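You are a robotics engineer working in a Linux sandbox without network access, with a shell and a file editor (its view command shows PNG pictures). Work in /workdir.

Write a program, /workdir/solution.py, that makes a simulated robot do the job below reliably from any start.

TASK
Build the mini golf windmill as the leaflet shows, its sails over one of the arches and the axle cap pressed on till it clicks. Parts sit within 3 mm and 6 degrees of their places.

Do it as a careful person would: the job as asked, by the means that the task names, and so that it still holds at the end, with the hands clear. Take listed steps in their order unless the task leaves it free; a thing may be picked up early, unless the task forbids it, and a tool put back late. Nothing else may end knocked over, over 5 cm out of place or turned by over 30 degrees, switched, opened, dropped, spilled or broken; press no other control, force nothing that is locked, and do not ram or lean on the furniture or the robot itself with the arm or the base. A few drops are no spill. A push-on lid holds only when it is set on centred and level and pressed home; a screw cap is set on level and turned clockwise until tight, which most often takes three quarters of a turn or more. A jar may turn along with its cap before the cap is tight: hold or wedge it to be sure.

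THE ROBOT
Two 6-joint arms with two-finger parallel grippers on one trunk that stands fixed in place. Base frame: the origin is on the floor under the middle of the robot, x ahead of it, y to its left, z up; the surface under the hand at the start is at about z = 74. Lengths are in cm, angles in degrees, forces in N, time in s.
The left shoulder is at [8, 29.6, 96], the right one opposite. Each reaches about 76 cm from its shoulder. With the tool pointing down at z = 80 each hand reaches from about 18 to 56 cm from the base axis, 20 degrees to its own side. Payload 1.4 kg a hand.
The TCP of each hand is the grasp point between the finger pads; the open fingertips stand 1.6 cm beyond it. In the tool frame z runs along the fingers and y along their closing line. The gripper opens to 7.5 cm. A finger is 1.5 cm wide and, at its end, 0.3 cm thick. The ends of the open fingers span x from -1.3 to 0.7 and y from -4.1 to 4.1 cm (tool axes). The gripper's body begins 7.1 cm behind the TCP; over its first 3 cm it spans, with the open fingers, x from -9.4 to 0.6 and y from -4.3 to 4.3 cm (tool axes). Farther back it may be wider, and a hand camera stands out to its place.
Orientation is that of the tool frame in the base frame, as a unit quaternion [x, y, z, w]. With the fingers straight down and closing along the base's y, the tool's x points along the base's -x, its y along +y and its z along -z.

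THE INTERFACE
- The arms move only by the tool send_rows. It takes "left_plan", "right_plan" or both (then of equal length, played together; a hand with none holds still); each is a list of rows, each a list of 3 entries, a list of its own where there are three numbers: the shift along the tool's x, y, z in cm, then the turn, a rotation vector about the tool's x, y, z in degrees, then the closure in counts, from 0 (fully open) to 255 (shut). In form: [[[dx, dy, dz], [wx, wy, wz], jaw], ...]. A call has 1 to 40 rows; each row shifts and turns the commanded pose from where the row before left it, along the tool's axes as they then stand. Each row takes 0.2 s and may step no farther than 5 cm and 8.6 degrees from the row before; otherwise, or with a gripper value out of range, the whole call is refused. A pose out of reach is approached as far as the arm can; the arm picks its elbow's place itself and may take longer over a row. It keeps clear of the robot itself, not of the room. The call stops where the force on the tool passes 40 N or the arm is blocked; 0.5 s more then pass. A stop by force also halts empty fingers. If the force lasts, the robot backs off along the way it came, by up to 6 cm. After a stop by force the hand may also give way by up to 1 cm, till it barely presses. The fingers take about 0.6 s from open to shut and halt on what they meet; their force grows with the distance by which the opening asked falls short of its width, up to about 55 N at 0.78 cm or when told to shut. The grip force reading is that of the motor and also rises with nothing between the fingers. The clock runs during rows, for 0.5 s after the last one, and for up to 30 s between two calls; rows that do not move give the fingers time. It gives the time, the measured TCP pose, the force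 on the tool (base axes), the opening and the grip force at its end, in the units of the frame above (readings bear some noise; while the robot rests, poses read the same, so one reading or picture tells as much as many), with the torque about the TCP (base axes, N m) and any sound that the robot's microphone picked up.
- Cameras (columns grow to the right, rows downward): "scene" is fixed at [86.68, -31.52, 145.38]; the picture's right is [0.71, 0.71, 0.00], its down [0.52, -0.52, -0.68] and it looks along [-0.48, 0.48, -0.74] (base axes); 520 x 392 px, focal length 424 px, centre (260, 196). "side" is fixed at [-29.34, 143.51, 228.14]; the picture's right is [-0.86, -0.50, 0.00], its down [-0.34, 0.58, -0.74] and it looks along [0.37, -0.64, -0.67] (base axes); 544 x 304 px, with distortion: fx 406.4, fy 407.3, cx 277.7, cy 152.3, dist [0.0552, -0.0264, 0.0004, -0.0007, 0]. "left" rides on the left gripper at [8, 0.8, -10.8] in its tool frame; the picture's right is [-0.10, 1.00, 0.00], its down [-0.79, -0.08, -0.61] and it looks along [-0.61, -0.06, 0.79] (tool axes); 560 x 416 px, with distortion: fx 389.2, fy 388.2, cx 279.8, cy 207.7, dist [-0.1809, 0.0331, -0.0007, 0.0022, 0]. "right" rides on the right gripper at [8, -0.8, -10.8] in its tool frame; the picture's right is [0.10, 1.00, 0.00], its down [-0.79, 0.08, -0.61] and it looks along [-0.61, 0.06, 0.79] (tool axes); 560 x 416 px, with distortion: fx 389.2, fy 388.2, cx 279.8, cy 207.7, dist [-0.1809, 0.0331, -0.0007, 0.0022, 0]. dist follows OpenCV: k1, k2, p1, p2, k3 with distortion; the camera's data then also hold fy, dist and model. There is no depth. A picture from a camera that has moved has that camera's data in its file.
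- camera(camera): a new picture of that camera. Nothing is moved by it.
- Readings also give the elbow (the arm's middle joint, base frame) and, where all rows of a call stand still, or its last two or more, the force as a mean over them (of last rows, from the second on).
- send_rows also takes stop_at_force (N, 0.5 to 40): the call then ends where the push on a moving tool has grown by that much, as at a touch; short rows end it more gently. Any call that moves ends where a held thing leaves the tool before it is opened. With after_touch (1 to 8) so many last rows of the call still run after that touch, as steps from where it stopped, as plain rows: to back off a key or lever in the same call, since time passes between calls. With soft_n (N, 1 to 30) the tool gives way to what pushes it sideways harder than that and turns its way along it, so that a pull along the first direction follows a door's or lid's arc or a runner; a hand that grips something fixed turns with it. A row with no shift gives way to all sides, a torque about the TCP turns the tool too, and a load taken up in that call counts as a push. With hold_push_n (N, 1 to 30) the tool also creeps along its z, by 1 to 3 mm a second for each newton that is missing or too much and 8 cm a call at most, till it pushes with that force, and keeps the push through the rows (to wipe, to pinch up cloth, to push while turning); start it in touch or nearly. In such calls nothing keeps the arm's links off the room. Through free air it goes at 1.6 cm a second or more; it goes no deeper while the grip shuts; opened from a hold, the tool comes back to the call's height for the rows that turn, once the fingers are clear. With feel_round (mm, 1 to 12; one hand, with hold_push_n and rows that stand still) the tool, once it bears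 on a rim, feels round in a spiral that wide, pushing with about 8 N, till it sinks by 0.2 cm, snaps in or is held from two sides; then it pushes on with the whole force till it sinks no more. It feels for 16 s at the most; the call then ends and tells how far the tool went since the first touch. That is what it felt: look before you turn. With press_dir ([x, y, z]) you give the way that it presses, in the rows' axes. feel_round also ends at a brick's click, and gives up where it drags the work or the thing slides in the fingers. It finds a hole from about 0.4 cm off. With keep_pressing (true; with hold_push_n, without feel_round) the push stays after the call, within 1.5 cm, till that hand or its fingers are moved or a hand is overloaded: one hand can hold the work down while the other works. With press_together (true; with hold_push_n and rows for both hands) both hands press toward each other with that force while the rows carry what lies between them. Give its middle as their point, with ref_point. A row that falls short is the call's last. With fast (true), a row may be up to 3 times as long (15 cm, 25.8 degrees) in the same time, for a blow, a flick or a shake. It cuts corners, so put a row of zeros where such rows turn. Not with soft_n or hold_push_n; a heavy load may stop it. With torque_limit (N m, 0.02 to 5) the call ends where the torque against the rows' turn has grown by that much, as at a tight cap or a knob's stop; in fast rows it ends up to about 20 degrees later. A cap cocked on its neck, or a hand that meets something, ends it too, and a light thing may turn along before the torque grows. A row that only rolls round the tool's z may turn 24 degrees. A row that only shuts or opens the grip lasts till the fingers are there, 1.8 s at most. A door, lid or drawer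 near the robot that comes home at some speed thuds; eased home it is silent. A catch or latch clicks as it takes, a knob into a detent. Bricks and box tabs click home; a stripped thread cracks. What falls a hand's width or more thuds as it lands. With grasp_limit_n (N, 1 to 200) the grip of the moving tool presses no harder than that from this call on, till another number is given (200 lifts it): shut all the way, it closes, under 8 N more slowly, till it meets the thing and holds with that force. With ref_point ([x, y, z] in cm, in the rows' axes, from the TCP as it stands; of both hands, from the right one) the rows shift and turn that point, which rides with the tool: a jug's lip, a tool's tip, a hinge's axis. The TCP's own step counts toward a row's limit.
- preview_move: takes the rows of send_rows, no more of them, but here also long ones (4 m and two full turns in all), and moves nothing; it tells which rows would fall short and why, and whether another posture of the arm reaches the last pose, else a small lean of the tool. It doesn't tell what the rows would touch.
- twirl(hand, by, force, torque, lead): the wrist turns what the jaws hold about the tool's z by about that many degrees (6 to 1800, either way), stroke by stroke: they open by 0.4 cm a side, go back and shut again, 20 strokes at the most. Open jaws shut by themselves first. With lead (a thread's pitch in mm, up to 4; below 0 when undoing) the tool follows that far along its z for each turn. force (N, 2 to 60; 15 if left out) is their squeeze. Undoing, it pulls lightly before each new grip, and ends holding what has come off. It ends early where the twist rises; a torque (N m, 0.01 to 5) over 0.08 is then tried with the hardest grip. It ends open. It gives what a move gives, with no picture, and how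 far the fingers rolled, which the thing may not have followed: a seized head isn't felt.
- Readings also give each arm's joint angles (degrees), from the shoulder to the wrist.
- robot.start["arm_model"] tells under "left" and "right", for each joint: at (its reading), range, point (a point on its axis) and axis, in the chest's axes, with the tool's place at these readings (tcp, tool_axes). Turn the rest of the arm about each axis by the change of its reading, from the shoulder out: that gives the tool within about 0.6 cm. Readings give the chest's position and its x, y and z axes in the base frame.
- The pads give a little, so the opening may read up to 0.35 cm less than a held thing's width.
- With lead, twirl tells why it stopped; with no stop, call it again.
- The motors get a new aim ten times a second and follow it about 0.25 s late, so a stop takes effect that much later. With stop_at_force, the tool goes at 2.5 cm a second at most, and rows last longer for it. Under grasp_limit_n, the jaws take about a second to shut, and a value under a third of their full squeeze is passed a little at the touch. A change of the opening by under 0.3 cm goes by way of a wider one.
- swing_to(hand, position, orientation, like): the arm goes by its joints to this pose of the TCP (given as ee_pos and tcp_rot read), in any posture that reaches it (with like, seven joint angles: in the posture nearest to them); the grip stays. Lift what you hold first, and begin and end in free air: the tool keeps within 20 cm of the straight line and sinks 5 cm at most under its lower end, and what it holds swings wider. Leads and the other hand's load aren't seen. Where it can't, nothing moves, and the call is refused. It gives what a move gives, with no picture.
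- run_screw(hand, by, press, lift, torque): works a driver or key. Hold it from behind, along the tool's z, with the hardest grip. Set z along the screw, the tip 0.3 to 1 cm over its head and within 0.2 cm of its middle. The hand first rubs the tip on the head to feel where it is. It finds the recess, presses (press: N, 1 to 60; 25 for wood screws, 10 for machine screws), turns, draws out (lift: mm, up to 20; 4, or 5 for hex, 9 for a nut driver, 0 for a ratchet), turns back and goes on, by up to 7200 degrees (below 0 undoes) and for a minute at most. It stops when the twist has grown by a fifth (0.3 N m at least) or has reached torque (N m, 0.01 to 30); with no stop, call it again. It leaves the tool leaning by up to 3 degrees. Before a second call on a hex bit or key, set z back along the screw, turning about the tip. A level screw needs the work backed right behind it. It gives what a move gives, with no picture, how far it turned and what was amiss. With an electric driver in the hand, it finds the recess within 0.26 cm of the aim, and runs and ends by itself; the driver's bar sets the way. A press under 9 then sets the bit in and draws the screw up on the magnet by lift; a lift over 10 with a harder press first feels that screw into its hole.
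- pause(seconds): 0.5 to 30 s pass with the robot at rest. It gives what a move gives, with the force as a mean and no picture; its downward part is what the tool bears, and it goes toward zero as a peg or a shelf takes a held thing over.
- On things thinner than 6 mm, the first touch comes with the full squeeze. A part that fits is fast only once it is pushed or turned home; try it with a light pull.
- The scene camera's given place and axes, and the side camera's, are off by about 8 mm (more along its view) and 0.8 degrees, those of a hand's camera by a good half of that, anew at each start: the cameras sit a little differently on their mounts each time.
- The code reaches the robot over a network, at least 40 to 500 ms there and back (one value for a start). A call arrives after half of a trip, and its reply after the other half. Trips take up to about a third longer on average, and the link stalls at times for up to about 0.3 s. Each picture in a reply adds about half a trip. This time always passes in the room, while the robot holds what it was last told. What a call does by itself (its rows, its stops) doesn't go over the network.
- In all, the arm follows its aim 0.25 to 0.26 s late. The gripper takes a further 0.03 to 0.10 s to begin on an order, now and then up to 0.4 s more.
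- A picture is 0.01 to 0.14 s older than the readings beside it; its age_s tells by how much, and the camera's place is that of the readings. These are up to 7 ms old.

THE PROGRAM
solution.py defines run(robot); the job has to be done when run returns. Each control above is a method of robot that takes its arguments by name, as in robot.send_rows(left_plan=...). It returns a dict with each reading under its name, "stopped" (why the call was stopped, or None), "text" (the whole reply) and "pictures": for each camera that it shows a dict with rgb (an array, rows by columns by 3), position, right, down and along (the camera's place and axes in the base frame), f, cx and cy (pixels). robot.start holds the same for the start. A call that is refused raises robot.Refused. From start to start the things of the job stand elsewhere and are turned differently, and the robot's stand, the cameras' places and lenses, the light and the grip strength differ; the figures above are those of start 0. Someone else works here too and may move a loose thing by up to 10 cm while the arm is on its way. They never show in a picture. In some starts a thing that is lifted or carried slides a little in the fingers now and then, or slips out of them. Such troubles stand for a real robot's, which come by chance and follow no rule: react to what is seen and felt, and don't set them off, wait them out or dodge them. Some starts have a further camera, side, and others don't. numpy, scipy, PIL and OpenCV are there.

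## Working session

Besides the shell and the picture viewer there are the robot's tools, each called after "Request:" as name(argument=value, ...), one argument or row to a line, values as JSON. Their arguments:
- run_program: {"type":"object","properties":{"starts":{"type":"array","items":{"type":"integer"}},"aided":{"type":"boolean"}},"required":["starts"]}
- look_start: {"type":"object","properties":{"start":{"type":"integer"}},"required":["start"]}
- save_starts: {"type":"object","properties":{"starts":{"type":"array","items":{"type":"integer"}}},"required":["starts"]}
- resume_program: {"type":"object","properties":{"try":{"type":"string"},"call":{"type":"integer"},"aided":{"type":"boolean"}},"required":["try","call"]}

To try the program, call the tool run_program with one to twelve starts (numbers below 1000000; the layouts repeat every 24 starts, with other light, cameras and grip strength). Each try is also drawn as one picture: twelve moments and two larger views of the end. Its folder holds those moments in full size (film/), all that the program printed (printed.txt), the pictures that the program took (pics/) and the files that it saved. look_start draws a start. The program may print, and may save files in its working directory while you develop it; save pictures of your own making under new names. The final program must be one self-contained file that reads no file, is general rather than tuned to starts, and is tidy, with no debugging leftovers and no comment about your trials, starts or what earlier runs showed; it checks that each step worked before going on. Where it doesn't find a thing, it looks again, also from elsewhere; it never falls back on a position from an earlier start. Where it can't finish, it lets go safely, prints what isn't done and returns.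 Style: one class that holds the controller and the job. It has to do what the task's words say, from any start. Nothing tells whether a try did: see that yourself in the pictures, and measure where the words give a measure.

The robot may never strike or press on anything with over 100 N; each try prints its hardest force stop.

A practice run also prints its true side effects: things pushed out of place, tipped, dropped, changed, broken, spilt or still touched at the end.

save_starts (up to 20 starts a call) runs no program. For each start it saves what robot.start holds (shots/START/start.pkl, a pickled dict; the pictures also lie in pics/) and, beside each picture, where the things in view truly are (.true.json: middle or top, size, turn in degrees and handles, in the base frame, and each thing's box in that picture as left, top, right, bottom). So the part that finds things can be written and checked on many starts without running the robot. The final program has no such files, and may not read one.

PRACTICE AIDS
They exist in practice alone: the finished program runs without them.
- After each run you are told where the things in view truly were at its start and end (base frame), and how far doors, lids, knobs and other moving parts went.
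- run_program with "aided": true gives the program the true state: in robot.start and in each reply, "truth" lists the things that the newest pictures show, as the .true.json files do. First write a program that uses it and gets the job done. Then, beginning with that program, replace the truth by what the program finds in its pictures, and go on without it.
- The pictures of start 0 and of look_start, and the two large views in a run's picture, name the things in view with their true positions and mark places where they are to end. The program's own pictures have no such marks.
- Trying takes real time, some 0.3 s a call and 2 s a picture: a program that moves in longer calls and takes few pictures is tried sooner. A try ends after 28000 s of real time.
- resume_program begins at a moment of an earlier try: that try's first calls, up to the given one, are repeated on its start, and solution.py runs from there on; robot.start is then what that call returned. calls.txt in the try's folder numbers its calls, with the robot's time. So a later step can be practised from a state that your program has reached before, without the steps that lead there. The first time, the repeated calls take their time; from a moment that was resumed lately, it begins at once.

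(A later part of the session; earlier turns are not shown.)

```bash
cd /workdir && cat src/i_job.py | head -420
```

```text
    def look_around(self, spot):
        """Views of a spot from three sides, taken by the nearest empty hand."""
        arm = min(self.arms.values(), key=lambda arm: (bool(arm.held), norm(apply(arm.base, arm.links[0]) - spot)))
        if not self.other(arm).held:
            self.withdraw(self.other(arm))
        views = []
        for direction in self.rng.normal([[-0.3, -0.7, 1], [-1, 0, 1], [-0.3, 0.7, 1]], 0.12):
            with contextlib.suppress(Trouble):
                views += self.look_at(arm, spot, direction)
        return views or self.look(*self.fixed)

    def search(self, part):
        """Looks for a part: where it was, below that place and on its way to its seat first, then
        round about, also as it would lean on something, and then everywhere."""
        last, part.lost = part.T, True
        hints = [] if last is None else list(shifted(last, np.outer(np.arange(0, max(last[2, 3], 1), 1.2), -Z)))
        if part.origin is not None:
            seats, way = self.seats(part)
            for seat in seats[:max(1, len(seats) // len(part.twins))]:
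                hints += list(shifted(seat, np.outer(np.arange(0, part.gates[0] + 0.5), -way)))
            hints.append(part.origin)
        if last is not None:
            views = self.look_around(last[:3, 3] * [1, 1, 0.6])
            self.detect(part, views, hints, last[:2, 3], (16, 16))
            if part.lost:
                turns = turn(Z, self.rng.uniform(0, 360, 600)) @ np.resize(part.rests, (600, 3, 3))
                turns = rot(self.rng.normal(0, [0.35, 0.35, 0], (600, 3))) @ turns
                self.sweep(part, views, turns, last[:2, 3], (10, 10), 0.6, 12)
        if part.lost:
            self.detect(part, views := self.scan(lean=0.3), hints)
        if part.lost:
            raise Trouble(f"the {part.name} can't be found")
        part.steady = last is not None and norm(gap(part.T, last)[:3]) < 0.5
        self.tell_ends(part, views)
        self.log("FOUND", part.name, part.T[:3, 3], part.T[2, :3], part.steady, self.tru(part)[:34], lvl=0)  #dbg

    def tell_ends(self, part, views):
        """Turns the cap's pose over if its cork-lined open end is seen where its top should be."""
        if part.kind == "cap" and part.origin is not None and not self.is_engaged(part):
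            vote, others = 0, [body for body in self.known() if body is not part]
            for view, (side, T) in itertools.product(views, [(1, part.T), (-1, part.T @ CAP_OVER)]):
                points = apply(T, np.c_[circle(0, 0, 0.8, 12), np.full(12, CAP_HEIGHT)])
                tones = sample(view.tones, project(view, points))[sees(view, points, others)]
                facing = T[:3, 2] @ unit(view.T[:3, 3] - points[0])
                vote += side * max(facing - 0.25, 0) * np.tanh((tones[:, 1] + 0.42) / 0.15).sum()
            self.log("ends", vote)  #dbg
            if vote > 0.5:
                part.T = part.T @ CAP_OVER

    def inspect(self):
        """Checks that all that has been built is still in its place, and looks for what isn't."""
        built = [body for body in self.bodies.values() if body.done]
        views = self.look_around(np.mean([body.T[:3, 3] for body in built], 0))
        for body in built if views else []:
            before, trial = body.T, self.try_pose(body, views, body.T, spread(0.3, 2))
            self.log("inspect", body.name, "%.2f/%d" % (trial.share, trial.expected), dg(gap(trial.T, before)))  #dbg
            if trial.expected > 60 and trial.share > 0.7:
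                body.T, body.lost = trial.T, False
            elif trial.expected > 60:
                with contextlib.suppress(Trouble):
                    self.search(body)
            if trial.expected > 60 and body is not self.base:
                body.done = not body.lost and self.is_in_place(body)
            body.share = 1.0
            for rider in self.riders(body) if body.done else []:
                rider.T = body.T @ inv(before) @ rider.T

    # ------------------------------------------------------------ picking up

    def reach_costs(self, arm, tools, widths, hulls, back):
        """The cost of standing at each of the tool poses, and of coming there from `back`."""
        q, before = joints_for(arm, tools), joints_for(arm, shifted(tools, back))
        cost = strain(arm, q) + 0.5 * strain(arm, before)
        for width in np.unique(widths):
            some = np.isfinite(cost) & (widths == width)
            if some.any():
                room, bulk = np.minimum(clearance(arm, q[some], width, hulls),
                                        clearance(arm, before[some], width, hulls))
                heap = clearance(arm, q[some], width, self.clutter())[1]
                tightness = np.exp(-bulk.clip(0) / 0.6) + 0.5 * np.exp(-room.clip(0) / 0.15)
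                cost[some] += np.where(room < 0, np.inf, tightness + 0.3 * (1 - heap).clip(0))
        return cost

    def seat_of(self, part):
        """Where the part is to end. What goes onto the plain walls follows their top edges."""
        seat = self.bodies[part.on].T @ part.seat
        if part.kind in ("arched wall", "deck"):
            base, first, second = (apply(body.T, WALL_HEIGHT * Z) for body in [self.base] + self.parts[:2])
            return shifted(seat, (first + second) / 2 - base)
        return seat

    def seats(self, part):
        """The equal poses that the part may make for, and the way in which it goes there."""
        seat = self.seat_of(part)
        offset = shifted(part.slant, -part.detour * X) if self.holder(part) else pose()
        return seat @ offset @ part.ends, -seat[:3, 2]

    def seat_costs(self, arm, part, grasps, widths, credit=0.2):
        """The cost of fitting the part: by the way it is let go, by end pose and by grasp. `credit`
        is the share of the detour that counts toward the arm's reach."""
        seat, hulls, costs = self.seat_of(part), self.obstacles(part), []
        for short, slant, detour, cost in part.releases:
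            tools = (seat @ pose(short * Z) @ slant @ part.ends)[:, None] @ grasps
            back = seat[:3, :3] @ [-credit * detour, 0, part.gates[0] + 2 - short]
            costs.append(cost + self.reach_costs(arm, tools, widths + 1.2, hulls, back))
        return np.array(costs)

    def onward_costs(self, part):
        """For each arm, the cost of fitting the part once it is held in each grasp of each twin:
        by that arm itself, or by handing it over."""
        direct = {name: self.seat_costs(arm, part, part.grasps, part.widths).min((0, 1)) + part.costs
                  for name, arm in self.arms.items()}
        costs, grasps = {}, part.twins[:, None] @ part.grasps
        for name, arm in self.arms.items():
            costs[name], taker = np.tile(direct[name], (len(grasps), 1)), direct[self.other(arm).name]
            good = np.argsort(taker)[:max(1, (taker < taker.min() + 1.5).sum())]
            for i in good[::len(good) // 8 + 1]:
                room = hands_apart(grasps, part.widths, part.grasps[i], part.widths[i])
                costs[name] = np.minimum(costs[name], HAND_OVER + taker[i] + part.costs + crowding(room))
        return costs

    def way_up(self, part):
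        """The way out of the part's place: straight up, unless its seat or the robot's stand is near."""
        if self.is_engaged(part):
            return -self.seats(part)[1]
        room = distance(part.T[:3, 3] * [1, 1, 0] + 7 * Z, hulls_of(self.stand))
        return unit(Z + X * np.clip(1 - room / 4.5, 0, 0.8))

    def plan_grasp(self, part):
        """The arm and the grasp that suit both the part's place and its seat best. With each setback,
        chance has more of a say."""
        options, grasps, onward = [], part.twins[:, None] @ part.grasps, self.onward_costs(part)
        for arm in self.arms.values():
            pick = self.reach_costs(arm, shifted(part.T, 0.15 * Z) @ grasps, part.widths + 2, self.obstacles(part),
                                    4.5 * self.way_up(part))
            eyes = apply(part.T @ grasps, [arm.mount[:3, 3]]).reshape(-1, 3)
            blind = screened(eyes, part.T[:3, 3], hulls_of(self.stand)).reshape(pick.shape)
            cost = pick + onward[arm.name] + 0.4 * blind + 0.25 * self.setbacks * self.rng.random(pick.shape)
            twin, i = np.unravel_index(cost.argmin(), cost.shape)
            options.append((cost.min(), arm, grasps[twin, i], part.widths[i]))
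            self.log("plan", part.name, arm.name, "%.2f = %.2f + %.2f" % (cost.min(), pick[twin, i], onward[arm.name][twin, i]), "best %.2f %.2f" % (pick.min(), onward[arm.name].min()), apply(part.grasps[i], PAD), part.grasps[i][:3, 2])  #dbg
        cost, *choice = min(options, key=lambda option: option[0])
        if not np.isfinite(cost):
            raise Trouble(f"no hand can take the {part.name} to its place")
        return choice

    def confirm(self, arm, part, may_be_hidden):
        """Measures anew the part that the hand is about to take."""
        for cameras in ([arm.name], [*self.arms, *self.fixed]):
            part.cov = part.cov + spread([0.2, 0.2, 0.05], [0.5, 0.5, 2])
            self.look(*cameras, seek=[part])
            self.log("confirm", part.name, "%.2f/%d" % (part.share, part.expected), part.T[:3, 3], self.tru(part))  #dbg
            if part.steady or (part.share > 0.65 if part.expected > 12 else may_be_hidden):
                return
        raise Trouble(f"the {part.name} isn't seen where it was")

    def close_on(self, arm, part, grasp, width):
        """Shuts the fingers on the part. Gives its pose in the tool's frame."""
        grip = inv(arm.tool) @ part.T
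        self.grip(arm, 0, grasp_limit_n=SQUEEZE[part.kind])
        self.log("gripped", arm.width, self.reply[arm.name + "_finger_force"], dg(gap(grip, inv(grasp))))  #dbg
        if max(0.3, width - 0.45) < arm.width < width + 0.3:
            return nudge(inv(grasp), gap(grip, inv(grasp)) * [1, 0, 1, 0, 1, 0])
        self.grip(arm, width + 2)
        raise Trouble(f"the fingers missed the {part.name}")

    def pick_up(self, part):
        """Takes hold of the part, and lifts it unless it is already on its way into its seat."""
        arm, grasp, width = self.plan_grasp(part)
        tool, lift = part.T @ grasp, self.way_up(part)
        up = unit(across(lift, tool[:3, 1]))
        above = 1.5 + (apply(part.T, part.shape.points) @ up).max() - (apply(tool, FINGER_TIP) @ up).min()
        self.withdraw(self.other(arm))
        self.open(arm, width + 2)
        self.travel(arm, joints_for(arm, shifted(tool, above * up)))
        for height, step in ((0.7, 0.5), (0, 0.25)):
            self.confirm(arm, part, may_be_hidden=height == 0)
            if not self.creep(arm, shifted(part.T @ grasp, height * up), PAD, -up, step):
                self.relax(arm)
                if norm(gap(part.T @ grasp, arm.tool)[:3]) > 0.5:
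                    raise Trouble(f"the fingers met something on their way to the {part.name}")
        arm.grip = self.close_on(arm, part, grasp, width)
        arm.held, arm.way_out, part.steady, part.detour = part, lift, False, 0
        if not self.is_engaged(part):
            part.origin = part.T
            self.glide(arm, shifted(arm.tool, 4.5 * lift), speed=2.5)
        return arm

    def plan_meeting(self, giver, part):
        """A posture in which to offer the held part, and the grasp with which the other hand takes it."""
        taker, grasps = self.other(giver), (part.twins[:, None] @ part.grasps).reshape(-1, 4, 4)
        widths = np.tile(part.widths, len(part.twins))
        cost = self.onward_costs(part)[taker.name].ravel()
        cost += crowding(hands_apart(grasps, widths, inv(giver.grip), giver.width))
        some = np.argsort(cost + self.rng.random(len(cost)))[:150]
        turns = Rotation.random(3000, random_state=self.rng).as_matrix()
        offers = solve(giver, pose(self.rng.normal([38, 0, 2], [4, 7, 4], (3000, 3)), turns))
        offers = offers[strain(giver, offers) < 0.4]
        offers = offers[clearance(giver, offers, OPENING, self.obstacles(), self.load(giver))[0] > 3]
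        tools = (tool_at(giver, offers) @ giver.grip)[:, None] @ grasps[some]
        q = joints_for(taker, np.array([tools, tools @ pose(-5 * Z)]))
        total = cost[some] + strain(taker, q).sum(0) + strain(giver, offers)[:, None]
        for i, k in zip(*np.unravel_index(np.argsort(total, axis=None)[:300], total.shape)):
            hulls = self.obstacles() + arm_hulls(giver, offers[i], giver.width)
            if np.isfinite(total[i, k]) and clearance(taker, q[:, i, k], widths[some[k]] + 2, hulls)[1].min() > 1:
                self.log("MEET", part.name, total[i, k], offers[i] / DEGREE, q[0, i, k] / DEGREE, apply(grasps[some[k]], PAD), lvl=0)  #dbg
                return offers[i], grasps[some[k]], widths[some[k]]
        raise Trouble(f"the {part.name} lies badly in the fingers")

    def examine(self, arm, part):
        """Has the other hand look from the side at how the part lies in the fingers."""
        other = self.other(arm)
        self.open(other)
        self.travel(other, self.viewpoint(other, apply(part.T, part.shape.middle),
                                          lambda back: -2 * abs(back @ arm.tool[:3, 1]) - back[:, 2]))
        self.tell_ends(part, self.measure(arm, part, with_seat=False))
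        arm.grip = inv(arm.tool) @ part.T

    def hand_over(self, giver, part):
        """Passes the part to the other hand."""
        taker = self.other(giver)
        offer, grasp, width = self.plan_meeting(giver, part)
        self.withdraw(taker)
        self.travel(giver, offer)
        self.examine(giver, part)
        self.open(taker, width + 2)
        self.travel(taker, joints_for(taker, part.T @ grasp @ pose(-5 * Z)))
        for short, step in ((2.8, 0.5), (0.7, 0.4), (0, 0.25)):
            part.cov = spread([0.08, 0.2, 0.08], 0.5, giver.tool)
            self.look(*self.arms, seek=[part])
            self.log("meeting", part.name, "%.2f/%d" % (part.share, part.expected), self.tru(part))  #dbg
            tool = part.T @ grasp @ pose(-short * Z)
            if not self.creep(taker, tool, PAD, tool[:3, 2], step):
                raise Trouble(f"the fingers met something on their way to the {part.name}")
        taker.grip = self.close_on(taker, part, grasp, width)
        giver.held, giver.way_out, taker.held = None, -giver.tool[:3, 2], part
        self.let_go(giver)
        return taker

    # ------------------------------------------------------------ fitting

    def goal_of(self, part):
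        """Of the equal poses in which the part may end, the nearest to its present one."""
        seats, way = self.seats(part)
        goal = seats[norm(gap(seats, part.T)[:, 3:], axis=1).argmin()]
        return goal @ pose(R=rot(Z * part.round * rotvec(inv(goal) @ part.T))), way

    def misfit(self, part):
        """How far the part's leading end is before its seat and beside its way, and its tilt."""
        goal, way = self.goal_of(part)
        d = gap(part.T @ pose(part.tip), goal @ pose(part.tip))
        return np.array([-d[:3] @ way, norm(across(d[:3], way)), norm(d[3:]) / DEGREE])

    def is_engaged(self, part):
        return (self.misfit(part) < [part.gates[0] + 0.3, 1, 20]).all()

    def is_in_place(self, part):
        """Whether a fitted part hasn't come loose again. Those on the axle may slide along it."""
        return (self.misfit(part) < [1.5 if part.on == "head" else 0.5, 0.5, 7]).all()

    def is_seated(self, part):
        return (self.misfit(part) < [0.25, 0.3, 5]).all()

    def carry(self, arm, part):
        """Settles how the held part will be let go, and brings it before its seat. Gives the arm
        that then holds it."""
        for hand_overs in range(4):
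            cost, engaged = self.seat_costs(arm, part, inv(arm.grip)[None], arm.width, 0.7), self.is_engaged(part)
            release, end, _ = np.unravel_index(cost.argmin(), cost.shape)
            part.short, part.slant, detour, _ = part.releases[release]
            self.log("end", part.name, cost.min((1, 2)))  #dbg
            if engaged:
                return arm
            if cost.min() < HAND_OVER + 3 + hand_overs:
                part.detour = detour
                seats, way = self.seats(part)
                self.withdraw(self.other(arm))
                self.travel(arm, joints_for(arm, shifted(seats[end] @ inv(arm.grip), -way * (part.gates[0] + 2))))
                return arm
            arm = self.hand_over(arm, part)
        raise Trouble(f"the {part.name} lies badly in the fingers")

    def watch(self, arm, part, stray):
        """Sets the other hand's camera where it sees from the side how the part goes in, or from
        somewhat elsewhere if it is to `stray`."""
        (goal, way), other = self.goal_of(part), self.other(arm)
        tool = shifted(goal, -way * part.short) @ inv(arm.grip)
        target = apply(goal, part.tip) - way * min(part.gates[0] + 1, 6)
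        side = unit(np.cross(way, apply(tool, arm.mount[:3, 3]) - target))
        side = unit(side + 0.6 * stray * unit(across(self.rng.normal(size=3), side)))
        posture = np.where(np.isfinite(joints_for(arm, tool)).all(), joints_for(arm, tool), arm.q)
        self.open(other)
        self.travel(other, self.viewpoint(other, target, lambda back: 3 * (1 - abs(back @ side)),
                                          avoid=arm_hulls(arm, posture, arm.width)))
        self.log("observer", other.name, unit((other.tool @ other.mount)[:3, 3] - target), "side", side)  #dbg
        self.save(part.name + " again" * bool(stray))  #dbg
        self.measure(arm, part)

    def measure(self, arm, part, with_seat=True):
        """Measures the held part and its seat with both hands' cameras."""
        grip, support = arm.grip, self.bodies[part.on]
        for doubt in (1, 4):
            part.cov = doubt ** 2 * spread([0.35, 0.15 / doubt, 0.35], [1, 2, 1], arm.tool)
            yielding = with_seat and (support.kind == "head" or doubt > 1)
            sway = doubt * spread([0.3, 0.1, 0.1], [0.4, 0.8, 1]) if yielding else spread(0.06, 0.2)
            support.cov = support.cov + sway
            views = self.look(*self.arms, seek=[part] + [support] * yielding)
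            self.log("measure", part.name, "%.2f/%d %.2f/%d" % (part.share, part.expected, support.share, support.expected), dg(gap(part.T @ pose(part.tip), self.goal_of(part)[0] @ pose(part.tip))), "slid", dg(gap(arm.grip, grip)), "on", support.T[:3, 3], self.tru(part))  #dbg
            if min(part.share, support.share if with_seat else 1) > (0.7 if doubt == 1 else 0.55):
                return views
            arm.grip = grip
        raise Trouble(f"the {part.name} or its seat isn't seen where it should be")

    def advance(self, arm, part, depth, aside=0.0, **pace):
        """Brings the held part to this distance from its seat, and measures it there. False if its
        way was barred; the arm then stops pressing and lets the part come straight again."""
        goal, way = self.goal_of(part)
        tool, tip, free = shifted(goal, aside) @ inv(arm.grip), apply(arm.grip, part.tip), True
        if self.misfit(part)[0] < depth - 0.3:
            self.creep(arm, shifted(tool, -way * depth), tip, -way)
            arm.way_out = -way
        elif not (free := self.creep(arm, shifted(tool, -way * depth), tip, way, **pace)):
            self.log("BARRED", part.name, self.misfit(part))  #dbg
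            straight = joints_for(arm, shifted(tool, -way * self.misfit(part)[0]))
            self.relax(arm, motors_for(arm, straight)[0] if np.isfinite(strain(arm, straight)) else arm.motors)
        self.measure(arm, part)
        return free

    def line_up(self, arm, part, gate, aside):
        """Sets the held part straight and centred just before the opening. False if that fails."""
        if not self.advance(arm, part, gate + 0.7, aside):
            return False
        if self.misfit(part)[2] > 2:
            goal, way = self.goal_of(part)
            self.glide(arm, shifted(goal, -way * (gate + 0.9)) @ inv(arm.grip), speed=1)
            self.measure(arm, part)
        for allowed in (0.08, 0.11, 0.2):
            if not self.advance(arm, part, gate + 0.25, aside, step=0.15, within=0.05):
                break
            if self.misfit(part)[1] < allowed + norm(aside):
                return True
        return False

    def thread(self, arm, part, gate):
        """Leads the held part into the opening that lies this far from its seat."""
        way = self.seats(part)[1]
        for attempt in range(5):
            aside = np.clip(0.07 * (attempt - 1), 0, 0.15) * unit(across(self.rng.normal(size=3), way))
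            if self.line_up(arm, part, gate, aside):
                self.advance(arm, part, gate - 0.6, aside, step=0.45, steer=0.4)
                if self.misfit(part)[0] < gate - 0.3:
                    return
            self.log("RETRY", part.name, gate, self.misfit(part), lvl=0)  #dbg
            self.advance(arm, part, max(gate + 1.5, self.misfit(part)[0] + 0.8))
            if attempt % 2 == 0:
                self.watch(arm, part, stray=True)
        raise Trouble(f"the {part.name} doesn't find its way in")

    def skew(self):
        """The turn about the tower that would bring the axle straight over the arch."""
        return rotvec(inv(self.bodies["head"].T) @ self.base.T)[2]

    def straighten(self, arm, part):
        """Turns the head straight by the held part on its axle."""
        head = self.bodies[part.on]
        for allowed in (1.3, 1.8):
            if abs(self.skew()) > allowed * DEGREE:
                self.log("STRAIGHTEN", part.name, self.skew() / DEGREE)  #dbg
                move = head.T @ pose(R=rot(Z * self.skew())) @ inv(head.T)
                for body in [head] + self.riders(head):
                    body.T = move @ body.T
                self.creep(arm, move @ arm.tool, apply(arm.grip, part.tip), self.seats(part)[1], within=0.06)
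                self.measure(arm, part)

    def relax(self, arm, motors=None):
        """Lets the command fall back to where the arm is, or to these angles, so that it no longer presses."""
        self.send(arm, np.linspace(arm.command, arm.motors if motors is None else motors, 4)[1:])

    @staticmethod
    def push(arm, force):
        """By how much each command has to lead so that the fingertips press with this force."""
        return jacobian(arm, PAD)[:3].T @ force / 100 / STIFFNESS

    def press(self, arm, way):
        """Presses for a moment."""
        self.send(arm, arm.command + np.outer([0.5, 1, 1, 1, 0.5, 0], self.push(arm, way * SEATING_FORCE)))

    def touch(self, arms, tools, width, way, body):
        """Brings one of the hands, along the way, to the best of these tool poses on the body."""
        options = []
        for arm in arms:
            other = self.other(arm)
            hulls = self.obstacles(body) + (arm_hulls(other, other.q, other.width) if other.held else [])
            cost = self.reach_costs(arm, body.T @ np.array([t[0] for t in tools]), width, hulls, -2 * way)
            cost += [t[2] for t in tools]
            options.append((cost.min(), arm, tools[cost.argmin()][0]))
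        cost, arm, tool = min(options, key=lambda option: option[0])
        self.log("touch", body.name, arm.name, cost, tool[:3, 2])  #dbg
        if not np.isfinite(cost):
            raise Trouble(f"no hand can bear on the {body.name}")
        if not self.other(arm).held:
            self.withdraw(self.other(arm))
        self.open(arm, width)
        self.travel(arm, joints_for(arm, shifted(body.T @ tool, -2 * way)))
        self.look(*self.arms)
        self.creep(arm, body.T @ tool, PAD, way, step=0.25)
        return arm

    def squeeze(self, arm, helper, way):
        """Presses both hands toward each other, ever harder till a sound is heard, and eases off."""
        line = unit(apply(helper.tool, PAD) - apply(arm.tool, PAD))
        start = arm.tool[:3, 3]
        for force in range(3, 61, 3):
            self.send(arm, arm.command + np.outer([1.5, 3], self.push(arm, line)),
                      helper, helper.command + np.outer([1.5, 3], self.push(helper, -line)))
            self.log("squeeze", force, arm.force, helper.force, arm.tool[:3, 3], helper.tool[:3, 3])  #dbg
            if self.clicked or -arm.force @ way > 28 or norm(arm.tool[:3, 3] - start) > 0.6 + 0.02 * force:
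                break
        for _ in range(2):
            self.send(arm, np.linspace(arm.command, arm.motors, 4)[1:],
```

```bash
cd /workdir && sed -n 420,630p src/i_job.py; cat src/g_parts.py
```

```text
            self.send(arm, np.linspace(arm.command, arm.motors, 4)[1:],
                      helper, np.linspace(helper.command, helper.motors, 4)[1:])
            self.log("squeeze", 0, arm.force, helper.force, arm.tool[:3, 3], helper.tool[:3, 3])  #dbg

    def click_on(self, arm, cap):
        """Presses the cap home while the other hand's shut fingers back the head, and lets it go."""
        head, helper = self.bodies[cap.on], self.other(arm)
        if not self.clicked:
            self.straighten(arm, cap)
            way = self.seats(cap)[1]
            self.touch([helper], backstops(helper.side), 0, -way, head)
            self.creep(arm, shifted(self.goal_of(cap)[0], -0.2 * way) @ inv(arm.grip), PAD, way, steer=0.3)
            self.squeeze(arm, helper, way)
            self.back_off(helper)
            if not self.clicked:
                raise Trouble("the cap didn't click")
            self.watch(arm, cap, stray=False)
        self.straighten(arm, cap)
        self.let_go(arm)
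        cap.T = self.goal_of(cap)[0]

    def let_go(self, arm):
        arm.held = None
        self.grip(arm, arm.width + 1.2)
        self.back_off(arm)

    def back_off(self, arm):
        """Draws the hand back the way it came, until it has room."""
        if not arm.in_step:
            self.get_in_step(arm)
        way, arm.way_out = arm.way_out, None
        if way is not None:
            tools = shifted(arm.tool, np.outer(np.arange(12), way))
            q = joints_for(arm, tools)
            count = 1 + np.isfinite(strain(arm, q[1:])).cumprod().sum()
            if count > 1:
                other = self.other(arm)
                hulls = self.obstacles() + arm_hulls(other, other.q, other.width)
                room = clearance(arm, q[:count], arm.width, hulls, self.load(arm))[0]
                if room[0] < 1.5:
                    self.glide(arm, tools[room.clip(None, 1.5).argmax()])

    def sits_well(self, part, doubt):
        """Measures a part that was let go, from other sides too if it doesn't seem to be in its place."""
        part.cov = spread([0.1, 0.1, doubt], [1, 1, 2], part.T)
        self.look(*self.arms, seek=[part])
        self.log("sits", part.name, "%.2f/%d" % (part.share, part.expected), self.misfit(part), self.tru(part))  #dbg
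        if part.share < 0.6 or not self.is_seated(part):
            self.search(part)
        return self.is_seated(part)

    def push_home(self, arm, part):
        """Lowers the threaded part into its seat, presses it down and lets it go."""
        self.advance(arm, part, part.short, steer=0.3)
        if self.misfit(part)[0] > part.gates[-1] - 0.3:
            raise Trouble(f"the {part.name} hasn't gone in")
        goal, way = self.goal_of(part)
        if not part.short:
            self.press(arm, way)
        self.let_go(arm)
        if part.short:
            part.T = shifted(goal, -way * part.short / 2)

    def slide_on(self, arm, part):
        """Hangs the threaded part on the axle and pushes it along loose, so that it can't jam."""
        depth = part.gates[0] - 1.2
        if self.misfit(part)[0] > depth:
            self.advance(arm, part, depth, 0.05 * Z, steer=0.3)
        if self.misfit(part)[0] > depth + 0.3:
            raise Trouble(f"the {part.name} hasn't gone onto the axle")
        self.straighten(arm, part)
        (goal, way), tips = self.goal_of(part), apply(arm.tool, FINGER_TIP * (X + Z))
        back = goal[:3, 3] - way * part.shape.points[:, 2].max()
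        tool = shifted(arm.tool, back - tips[(tips @ way).argmax()])
        arm.held = None
        self.grip(arm, arm.width + 1.2)
        self.creep(arm, shifted(tool, -way * (self.misfit(part)[0] + 0.6)), PAD, -way, within=0.1)
        self.grip(arm, 1.5)
        self.creep(arm, shifted(tool, 0.1 * way), PAD, way, steer=0.4)
        part.T = goal
        self.back_off(arm)

    def insert(self, arm, part):
        """Fits the held part and lets it go. True if it then sits in its place."""
        arm = self.carry(arm, part)
        self.watch(arm, part, stray=self.setbacks > 0)
        misfit = self.misfit(part)
        for gate in part.gates:
            if (misfit > [gate - 0.3, 0.3, 3]).any() and not self.clicked:
                self.thread(arm, part, gate)
            if part.detour:
                self.advance(arm, part, part.gates[-1] + 1.2)
                part.detour = 0
        finish = self.click_on if part.kind == "cap" else self.slide_on if part.on == "head" else self.push_home
        finish(arm, part)
        return self.sits_well(part, 0.2 + part.short / 2)

    def is_finished(self, part):
        return self.is_seated(part) and (part.kind != "cap" or (self.clicked and abs(self.skew()) < 2.2 * DEGREE))

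    def install(self, part):
        """One step of the leaflet, from whatever state an earlier attempt has left."""
        for arm in self.arms.values():
            if arm.held and (arm.held is not part or self.setbacks == 4):
                self.put_down(arm)
        if self.holder(part) and not self.is_engaged(part):
            self.examine(self.holder(part), part)
        if not self.holder(part) and (part.lost or self.setbacks):
            self.search(part)
        if self.holder(part) or not self.is_finished(part):
            if not self.insert(self.holder(part) or self.pick_up(part), part) and part.kind == "arched wall":
                self.tamp(part)
            if not self.is_finished(part):
                raise Trouble(f"the {part.name} doesn't sit as it should")
        if part.on != "head":  # of its equal poses, the one from which the next part's seat is counted
            part.T = part.T @ inv(self.goal_of(part)[0]) @ self.seats(part)[0][0]
        part.done = True
        self.log("RESULT", part.name, self.misfit(part), self.tru(part))  #dbg
        self.save(part.name + " done")  #dbg

    def next_part(self):
        """The first part that is missing, unless later ones are in its way."""
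        missing = next((part for part in self.parts if not part.done), None)
        later = self.parts[self.parts.index(missing):] if missing else []
        return None if any(part.done and part.kind != missing.kind for part in later) else missing

    def proceed(self):
        """Takes stock of the hands and, in doubt, of the mill, and fits the next part."""
        self.read(self.robot.pause(seconds=1.5))
        for arm in self.arms.values():
            if arm.width < 0.25:
                arm.held = None
        if self.setbacks in (2, 5) or any(body.done and body.share < 0.6 and body.expected > 40
                                          for body in self.bodies.values()):
            self.inspect()
        if self.next_part():
            self.install(self.next_part())
        if not self.next_part():
            self.inspect()

    def tamp(self, part):
        """Pushes an arched wall home with the fingertips, if it has got stuck in its slots."""
        if (self.misfit(part) > [part.gates[-1], 0.8, 10]).any():
            return
        goal, way = self.goal_of(part)
        tools = pinches(WALL_HEIGHT * Z, Y, 4, np.arange(0, 41, 10), floor=WALL_HEIGHT)
        arm = self.touch(self.arms.values(), tools, 4, way, part)
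        self.log("TAMP", self.misfit(part), lvl=0)  #dbg
        self.creep(arm, goal @ inv(part.T) @ arm.tool, PAD, way, step=0.3, steer=0.3)
        self.press(arm, way)
        part.T = goal
        self.back_off(arm)
        self.sits_well(part, 0.5)

    def free_place(self, arm, part):
        """The tool's pose that sets the held part down: where it came from, or else on the board."""
        turns = turn(Z, self.rng.uniform(0, 360, 2000)) @ self.rng.choice(part.rests, 2000)
        places = pose(np.c_[self.rng.uniform(-1, 1, (2000, 2)) * (BOARD_HALF - 3),
                            BOARD_TOP - (turns[:, 2] @ part.shape.points.T).min(1)], turns)
        places = places[distance(apply(shifted(places, Z), part.shape.points[::3]), self.obstacles()).min(1) > 0.9]
        tools = np.array([part.origin, *places @ self.rng.choice(part.twins, len(places))]) @ inv(arm.grip)
        cost = self.reach_costs(arm, shifted(tools, 0.3 * Z), arm.width + 1.2, self.obstacles(), 4.5 * Z)
        cost[1:] += 2
        return tools[(cost + self.setbacks * self.rng.random(len(cost))).argmin()]

    def put_down(self, arm):
        """Leaves the held part where it is if its seat bears it, and else at a free place."""
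        part = arm.held
        if self.misfit(part)[0] > part.gates[0] - 0.5 or not self.is_engaged(part):
            tool = self.free_place(arm, part)
            self.withdraw(self.other(arm))
            self.travel(arm, joints_for(arm, shifted(tool, 4.5 * Z)))
            self.look(arm.name)
            self.creep(arm, tool, PAD, -Z)
        self.relax(arm)
        self.let_go(arm)

    def persist(self, attempts, step, *arguments):
        """Carries out a step, and again if something goes wrong. False if it never worked."""
        for self.setbacks in range(attempts):
            try:
                step(*arguments)
                return True
            except (Trouble, ValueError, self.robot.Refused) as trouble:
                print(f"Setback: {trouble}")
                self.log("TROUBLE", trouble)  #dbg
                self.save("trouble %d" % _L.n)  #dbg
        return False

    def build(self):
        """Goes through the leaflet as far as it can, and leaves the hands empty and clear."""
        if self.persist(3, self.survey):
            for _ in range(2 * len(self.parts)):
                if not (self.next_part() and self.persist(8, self.proceed)):
                    break
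        for arm in self.arms.values():
            if arm.held:
                self.persist(3, self.put_down, arm)
        for arm in self.arms.values():
            self.persist(3, self.withdraw, arm)
        missing = [part.name for part in self.parts if not part.done]
        print(f"Not done: {', '.join(missing)}." if missing else "The windmill is built.")


def run(robot):
    WindmillBuilder(robot).build()
# ---------------------------------------------------------------- the leaflet's steps

SQUEEZE = {"plain wall": 30, "arched wall": 30, "deck": 30, "tube": 8, "head": 12, "spacer": 12,
           "sails": 15, "cap": 20}  # N
AT_REST = spread(0.05, 0.4)  # how well the pose of an undisturbed thing is known
# How much a thing may shift (cm) and turn (degrees) unnoticed between two looks, in its own axes.
PLAY = {"base": ([0.03, 0.03, 0.003], [0.02, 0.02, 0.3]), "tube": (0.03, [0.3, 0.3, 0]),
        "head": (0.03, [0.3, 0.3, 0.8]), "sails": (0.05, [0.8, 0.8, 1.5])}
# How many degrees an upright thing turns till it looks the same.
PERIOD = {"base": 180, "plain wall": 180, "arched wall": 180, "deck": 180, "head": 360, "sails": 90}
SEATING_FORCE = 6  # N
HAND_OVER = 4.0  # the cost of passing a part from hand to hand


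def spins(count):
    return pose(R=turn(Z, np.arange(count) * 360 / count))


def pinches(point, closing, width, tilts, cost=0.0, floor=None, down=-Z):
    """Grasps of a point along the closing line, the fingers tilted about that line: the tool's
    pose in the part's frame, the width and a cost. With `floor`, the fingertips reach that level."""
    grasps = []
    for z, y in itertools.product(turn(closing, np.array(tilts)) @ down, (closing, -closing)):
        R = axes_of(np.cross(y, z), y, z)
        T = pose(point - R @ PAD, R)
        if floor is not None:
            T = shifted(T, -down * (floor + (apply(T, FINGER_TIP) @ down).max()))
        grasps.append((T, width, cost))
    return grasps


def backstops(side):
    """Poses of the shut fingers behind the head's back edge on this side, level with the axle."""
    tools = []
    for angle in (0, 10, 20):
        normal = turn(Z, side * angle) @ X
        point = np.array([2.5, side * 2.48, AXLE_Z]) + 0.68 * normal
        tools += pinches(point, normal, 0, np.arange(-100, 101, 10), 0.01 * abs(angle - 5))
    return [(T @ pose(0.8 * Z), width, cost) for T, width, cost in tools if T[1, 2] * side < -0.75]


def make_body(name, kind, T=None, **fields):
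    return Record(name=name, kind=kind, shape=SHAPES[kind], T=T, cov=AT_REST, share=0.0, expected=0.0,
                  riders=[], lost=T is None, **{"on": None, "done": False, **fields})


def make_part(name, kind, grasps, twins, rests, on, seat, gates, tip, rack=None):
    """A part that goes, along its own -z, to `seat` in the frame of the body `on`.

    `twins` are the turns that leave it the same, `rests` the ways it can lie loose, `gates` the
    distances from the seat at which it has to find an opening, `tip` the level of its leading end,
    and `rack` its place in the board's racks, if it has one.
    """
    fitting = [(T, width, cost + 0.6 * min(1, 1 + T[2, 2])) for T, width, cost in grasps
               if distance(apply(T, hand_cloud(width + 0.5)[0]), SHAPES[kind].hulls).min() > 0.05
               and distance(apply(inv(T), SHAPES[kind].points), hand_hulls(width + 0.5)).min() > 0.05]
    poses, widths, costs = map(np.array, zip(*fitting))
    # An arched wall slides home by itself, so an arm at the end of its reach may let it go short of
    # its seat, and leaning toward the robot as far as the slots allow. A leaning wall would wedge in
    # the slots' upper half, so it makes a detour and comes down beside them.
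    early = [(1.2, 0, 0.7), (2.2, 3, 1.1), (2.7, 6.5, 1.6), (3.1, 10, 2.3)]
    releases = [(0, 0, 0)] + early * (kind == "arched wall")
    return make_body(name, kind, None if rack is None else pose(rack), grasps=poses, widths=widths,
                     costs=costs, twins=twins, round=len(twins) > 2, rests=rests, on=on, seat=seat,
                     ends=spins(24) if kind == "sails" else twins,
                     gates=gates, tip=Z * tip, origin=None, steady=False, short=0, slant=pose(), detour=0,
                     releases=[(short, pose(4 * Z, turn(Y, -lean)) @ pose(-4 * Z), (0.7 + 0.07 * lean) * (lean > 0), cost)
                               for short, lean, cost in releases])


def make_kit():
    """The robot's stand, the board, the base, and the parts in the leaflet's order."""
    all_round, steep = np.arange(-180, 180, 10), np.arange(-60, 61, 10)
    flips = pose(R=turn(X, np.array([0, 180])))
    either_end = (flips[:, None] @ spins(24)).reshape(-1, 4, 4)
    on_side, upside_down = turn(X, 90), turn(X, 180)
    plain_rests = [on_side, EYE, turn(Y, 90)]
    arched_rests = [turn(Y, 90), EYE, on_side, upside_down]
    head_rests = [*turn(X, np.array([0, 90, -90, 140.4, -140.4])), turn(Y, 90)]
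    plain = [grasp for x, z, cost in [(0, 6.2, 0), (1.8, 6.2, 0.1), (4, 6.4, 0.4), (3.6, 2.5, 0.3)]
             for grasp in pinches([x, 0, z], Y, 0.6, all_round, cost)]
    arched = [grasp for y, z, cost in [(0, 6.4, 0), (0, 6.9, 0.2), (2.2, 6.9, 0.3), (4.9, 6.7, 0.7)]
              for grasp in pinches([0, y, z], X, 0.6, np.arange(-111, 112, 3), cost)]
    arched += pinches([0, 4.5, 3], X, 0.6, all_round, 0.3)
    deck = [grasp for R in turn(Z, np.arange(0, 180, 15))
            for grasp in pinches([0, 0, 2], R @ Y, 3.78, steep, floor=0.85)]
    tube = [grasp for z in (1, 2.6) for grasp in pinches([0, 0, z], Y, 4.5, np.arange(0, 101, 10))]
    head = pinches([0, 0, 1.9], Y, 4.96, np.arange(-180, 180, 3))
    spacer = pinches([0, 0, 0], Y, 2.4, np.arange(0, 61, 10), floor=-0.5)
    sails = [grasp for R in turn(Z, np.array([47, 57]))  # the hand's camera looks between two sails
             for grasp in pinches([0, 0, 1], R @ Y, 2.8, np.arange(0, 41, 10), floor=0.8)]
    cap = pinches([0, 0, 1], Y, 2.8, np.arange(0, 41, 10), floor=0.3)
    # Grasps for parts that have fallen over.
    plain += pinches([0, 0, 8.45], X, 2.4, steep, 2, floor=-0.2, down=-Y)
    arched += [grasp for y in (-3.95, 3.95) for grasp in pinches([0, y, 2.2], Y, 2.9, steep, 2, floor=-0.2, down=X)]
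    head += [grasp for y, z in ((0, 3.5), (-1.5, 2), (1.5, 2)) for grasp in pinches([0, y, z], X, 5, all_round, 2)]
    sails += pinches([6.8, 0.8, 0.3], Y, 3.05, steep, 2, floor=-1, down=Z)
    cap += pinches([0, 0, 0.7], Y, 2.8, [55, 70, 90], 2.5) + pinches([0, 0, 0], Y, 2.8, [0, 15, 30], 2, floor=-0.9, down=Z)

    def on_axle(x):
        return pose([AXLE_ROOT - x, 0, AXLE_Z], turn(Y, -90))

    return [
        make_body("stand", "stand"),
        make_body("board", "board", pose()),
        make_body("base", "base", pose(BASE_ON_BOARD), rests=[EYE], round=False, origin=None, done=True),
        make_part("first plain wall", "plain wall", plain, spins(2), plain_rests, "base",
                  pose(-Y * WALL_Y), [1.1], -1.1, rack=(8, 17, 2.2)),
        make_part("second plain wall", "plain wall", plain, spins(2), plain_rests, "base",
                  pose(Y * WALL_Y), [1.1], -1.1, rack=(8, 23, 2.2)),
        make_part("first arched wall", "arched wall", arched, spins(2), arched_rests, "base",
                  pose(X * ARCH_X), [7.5, 3.75], 0, rack=(-4.5, 20, 1)),
        make_part("second arched wall", "arched wall", arched, spins(2), arched_rests, "base",
                  pose(-X * ARCH_X), [7.5, 3.75], 0, rack=(-10.5, 20, 1)),
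        make_part("deck", "deck", deck, spins(2), [EYE], "base",
                  pose(Z * WALL_HEIGHT), [1.2], 0),
        make_part("tube", "tube", tube, either_end, [EYE, on_side], "deck",
                  pose(Z * 5.1), [2.2], -4.5),
        make_part("head", "head", head, spins(1), head_rests, "tube",
                  pose(Z * 4.5), [2.0], -2.0, rack=(-7.5, 1.5, 3.1)),
        make_part("spacer", "spacer", spacer, either_end, [EYE, on_side], "head",
                  on_axle(0.8), [4.6], -0.8),
        make_part("sails", "sails", sails, spins(4), [EYE, upside_down], "head",
                  on_axle(1.6), [3.0], 0),
        make_part("cap", "cap", cap, spins(24), [EYE, on_side], "head",
                  on_axle(3.6), [1.0], 0),
    ]
```

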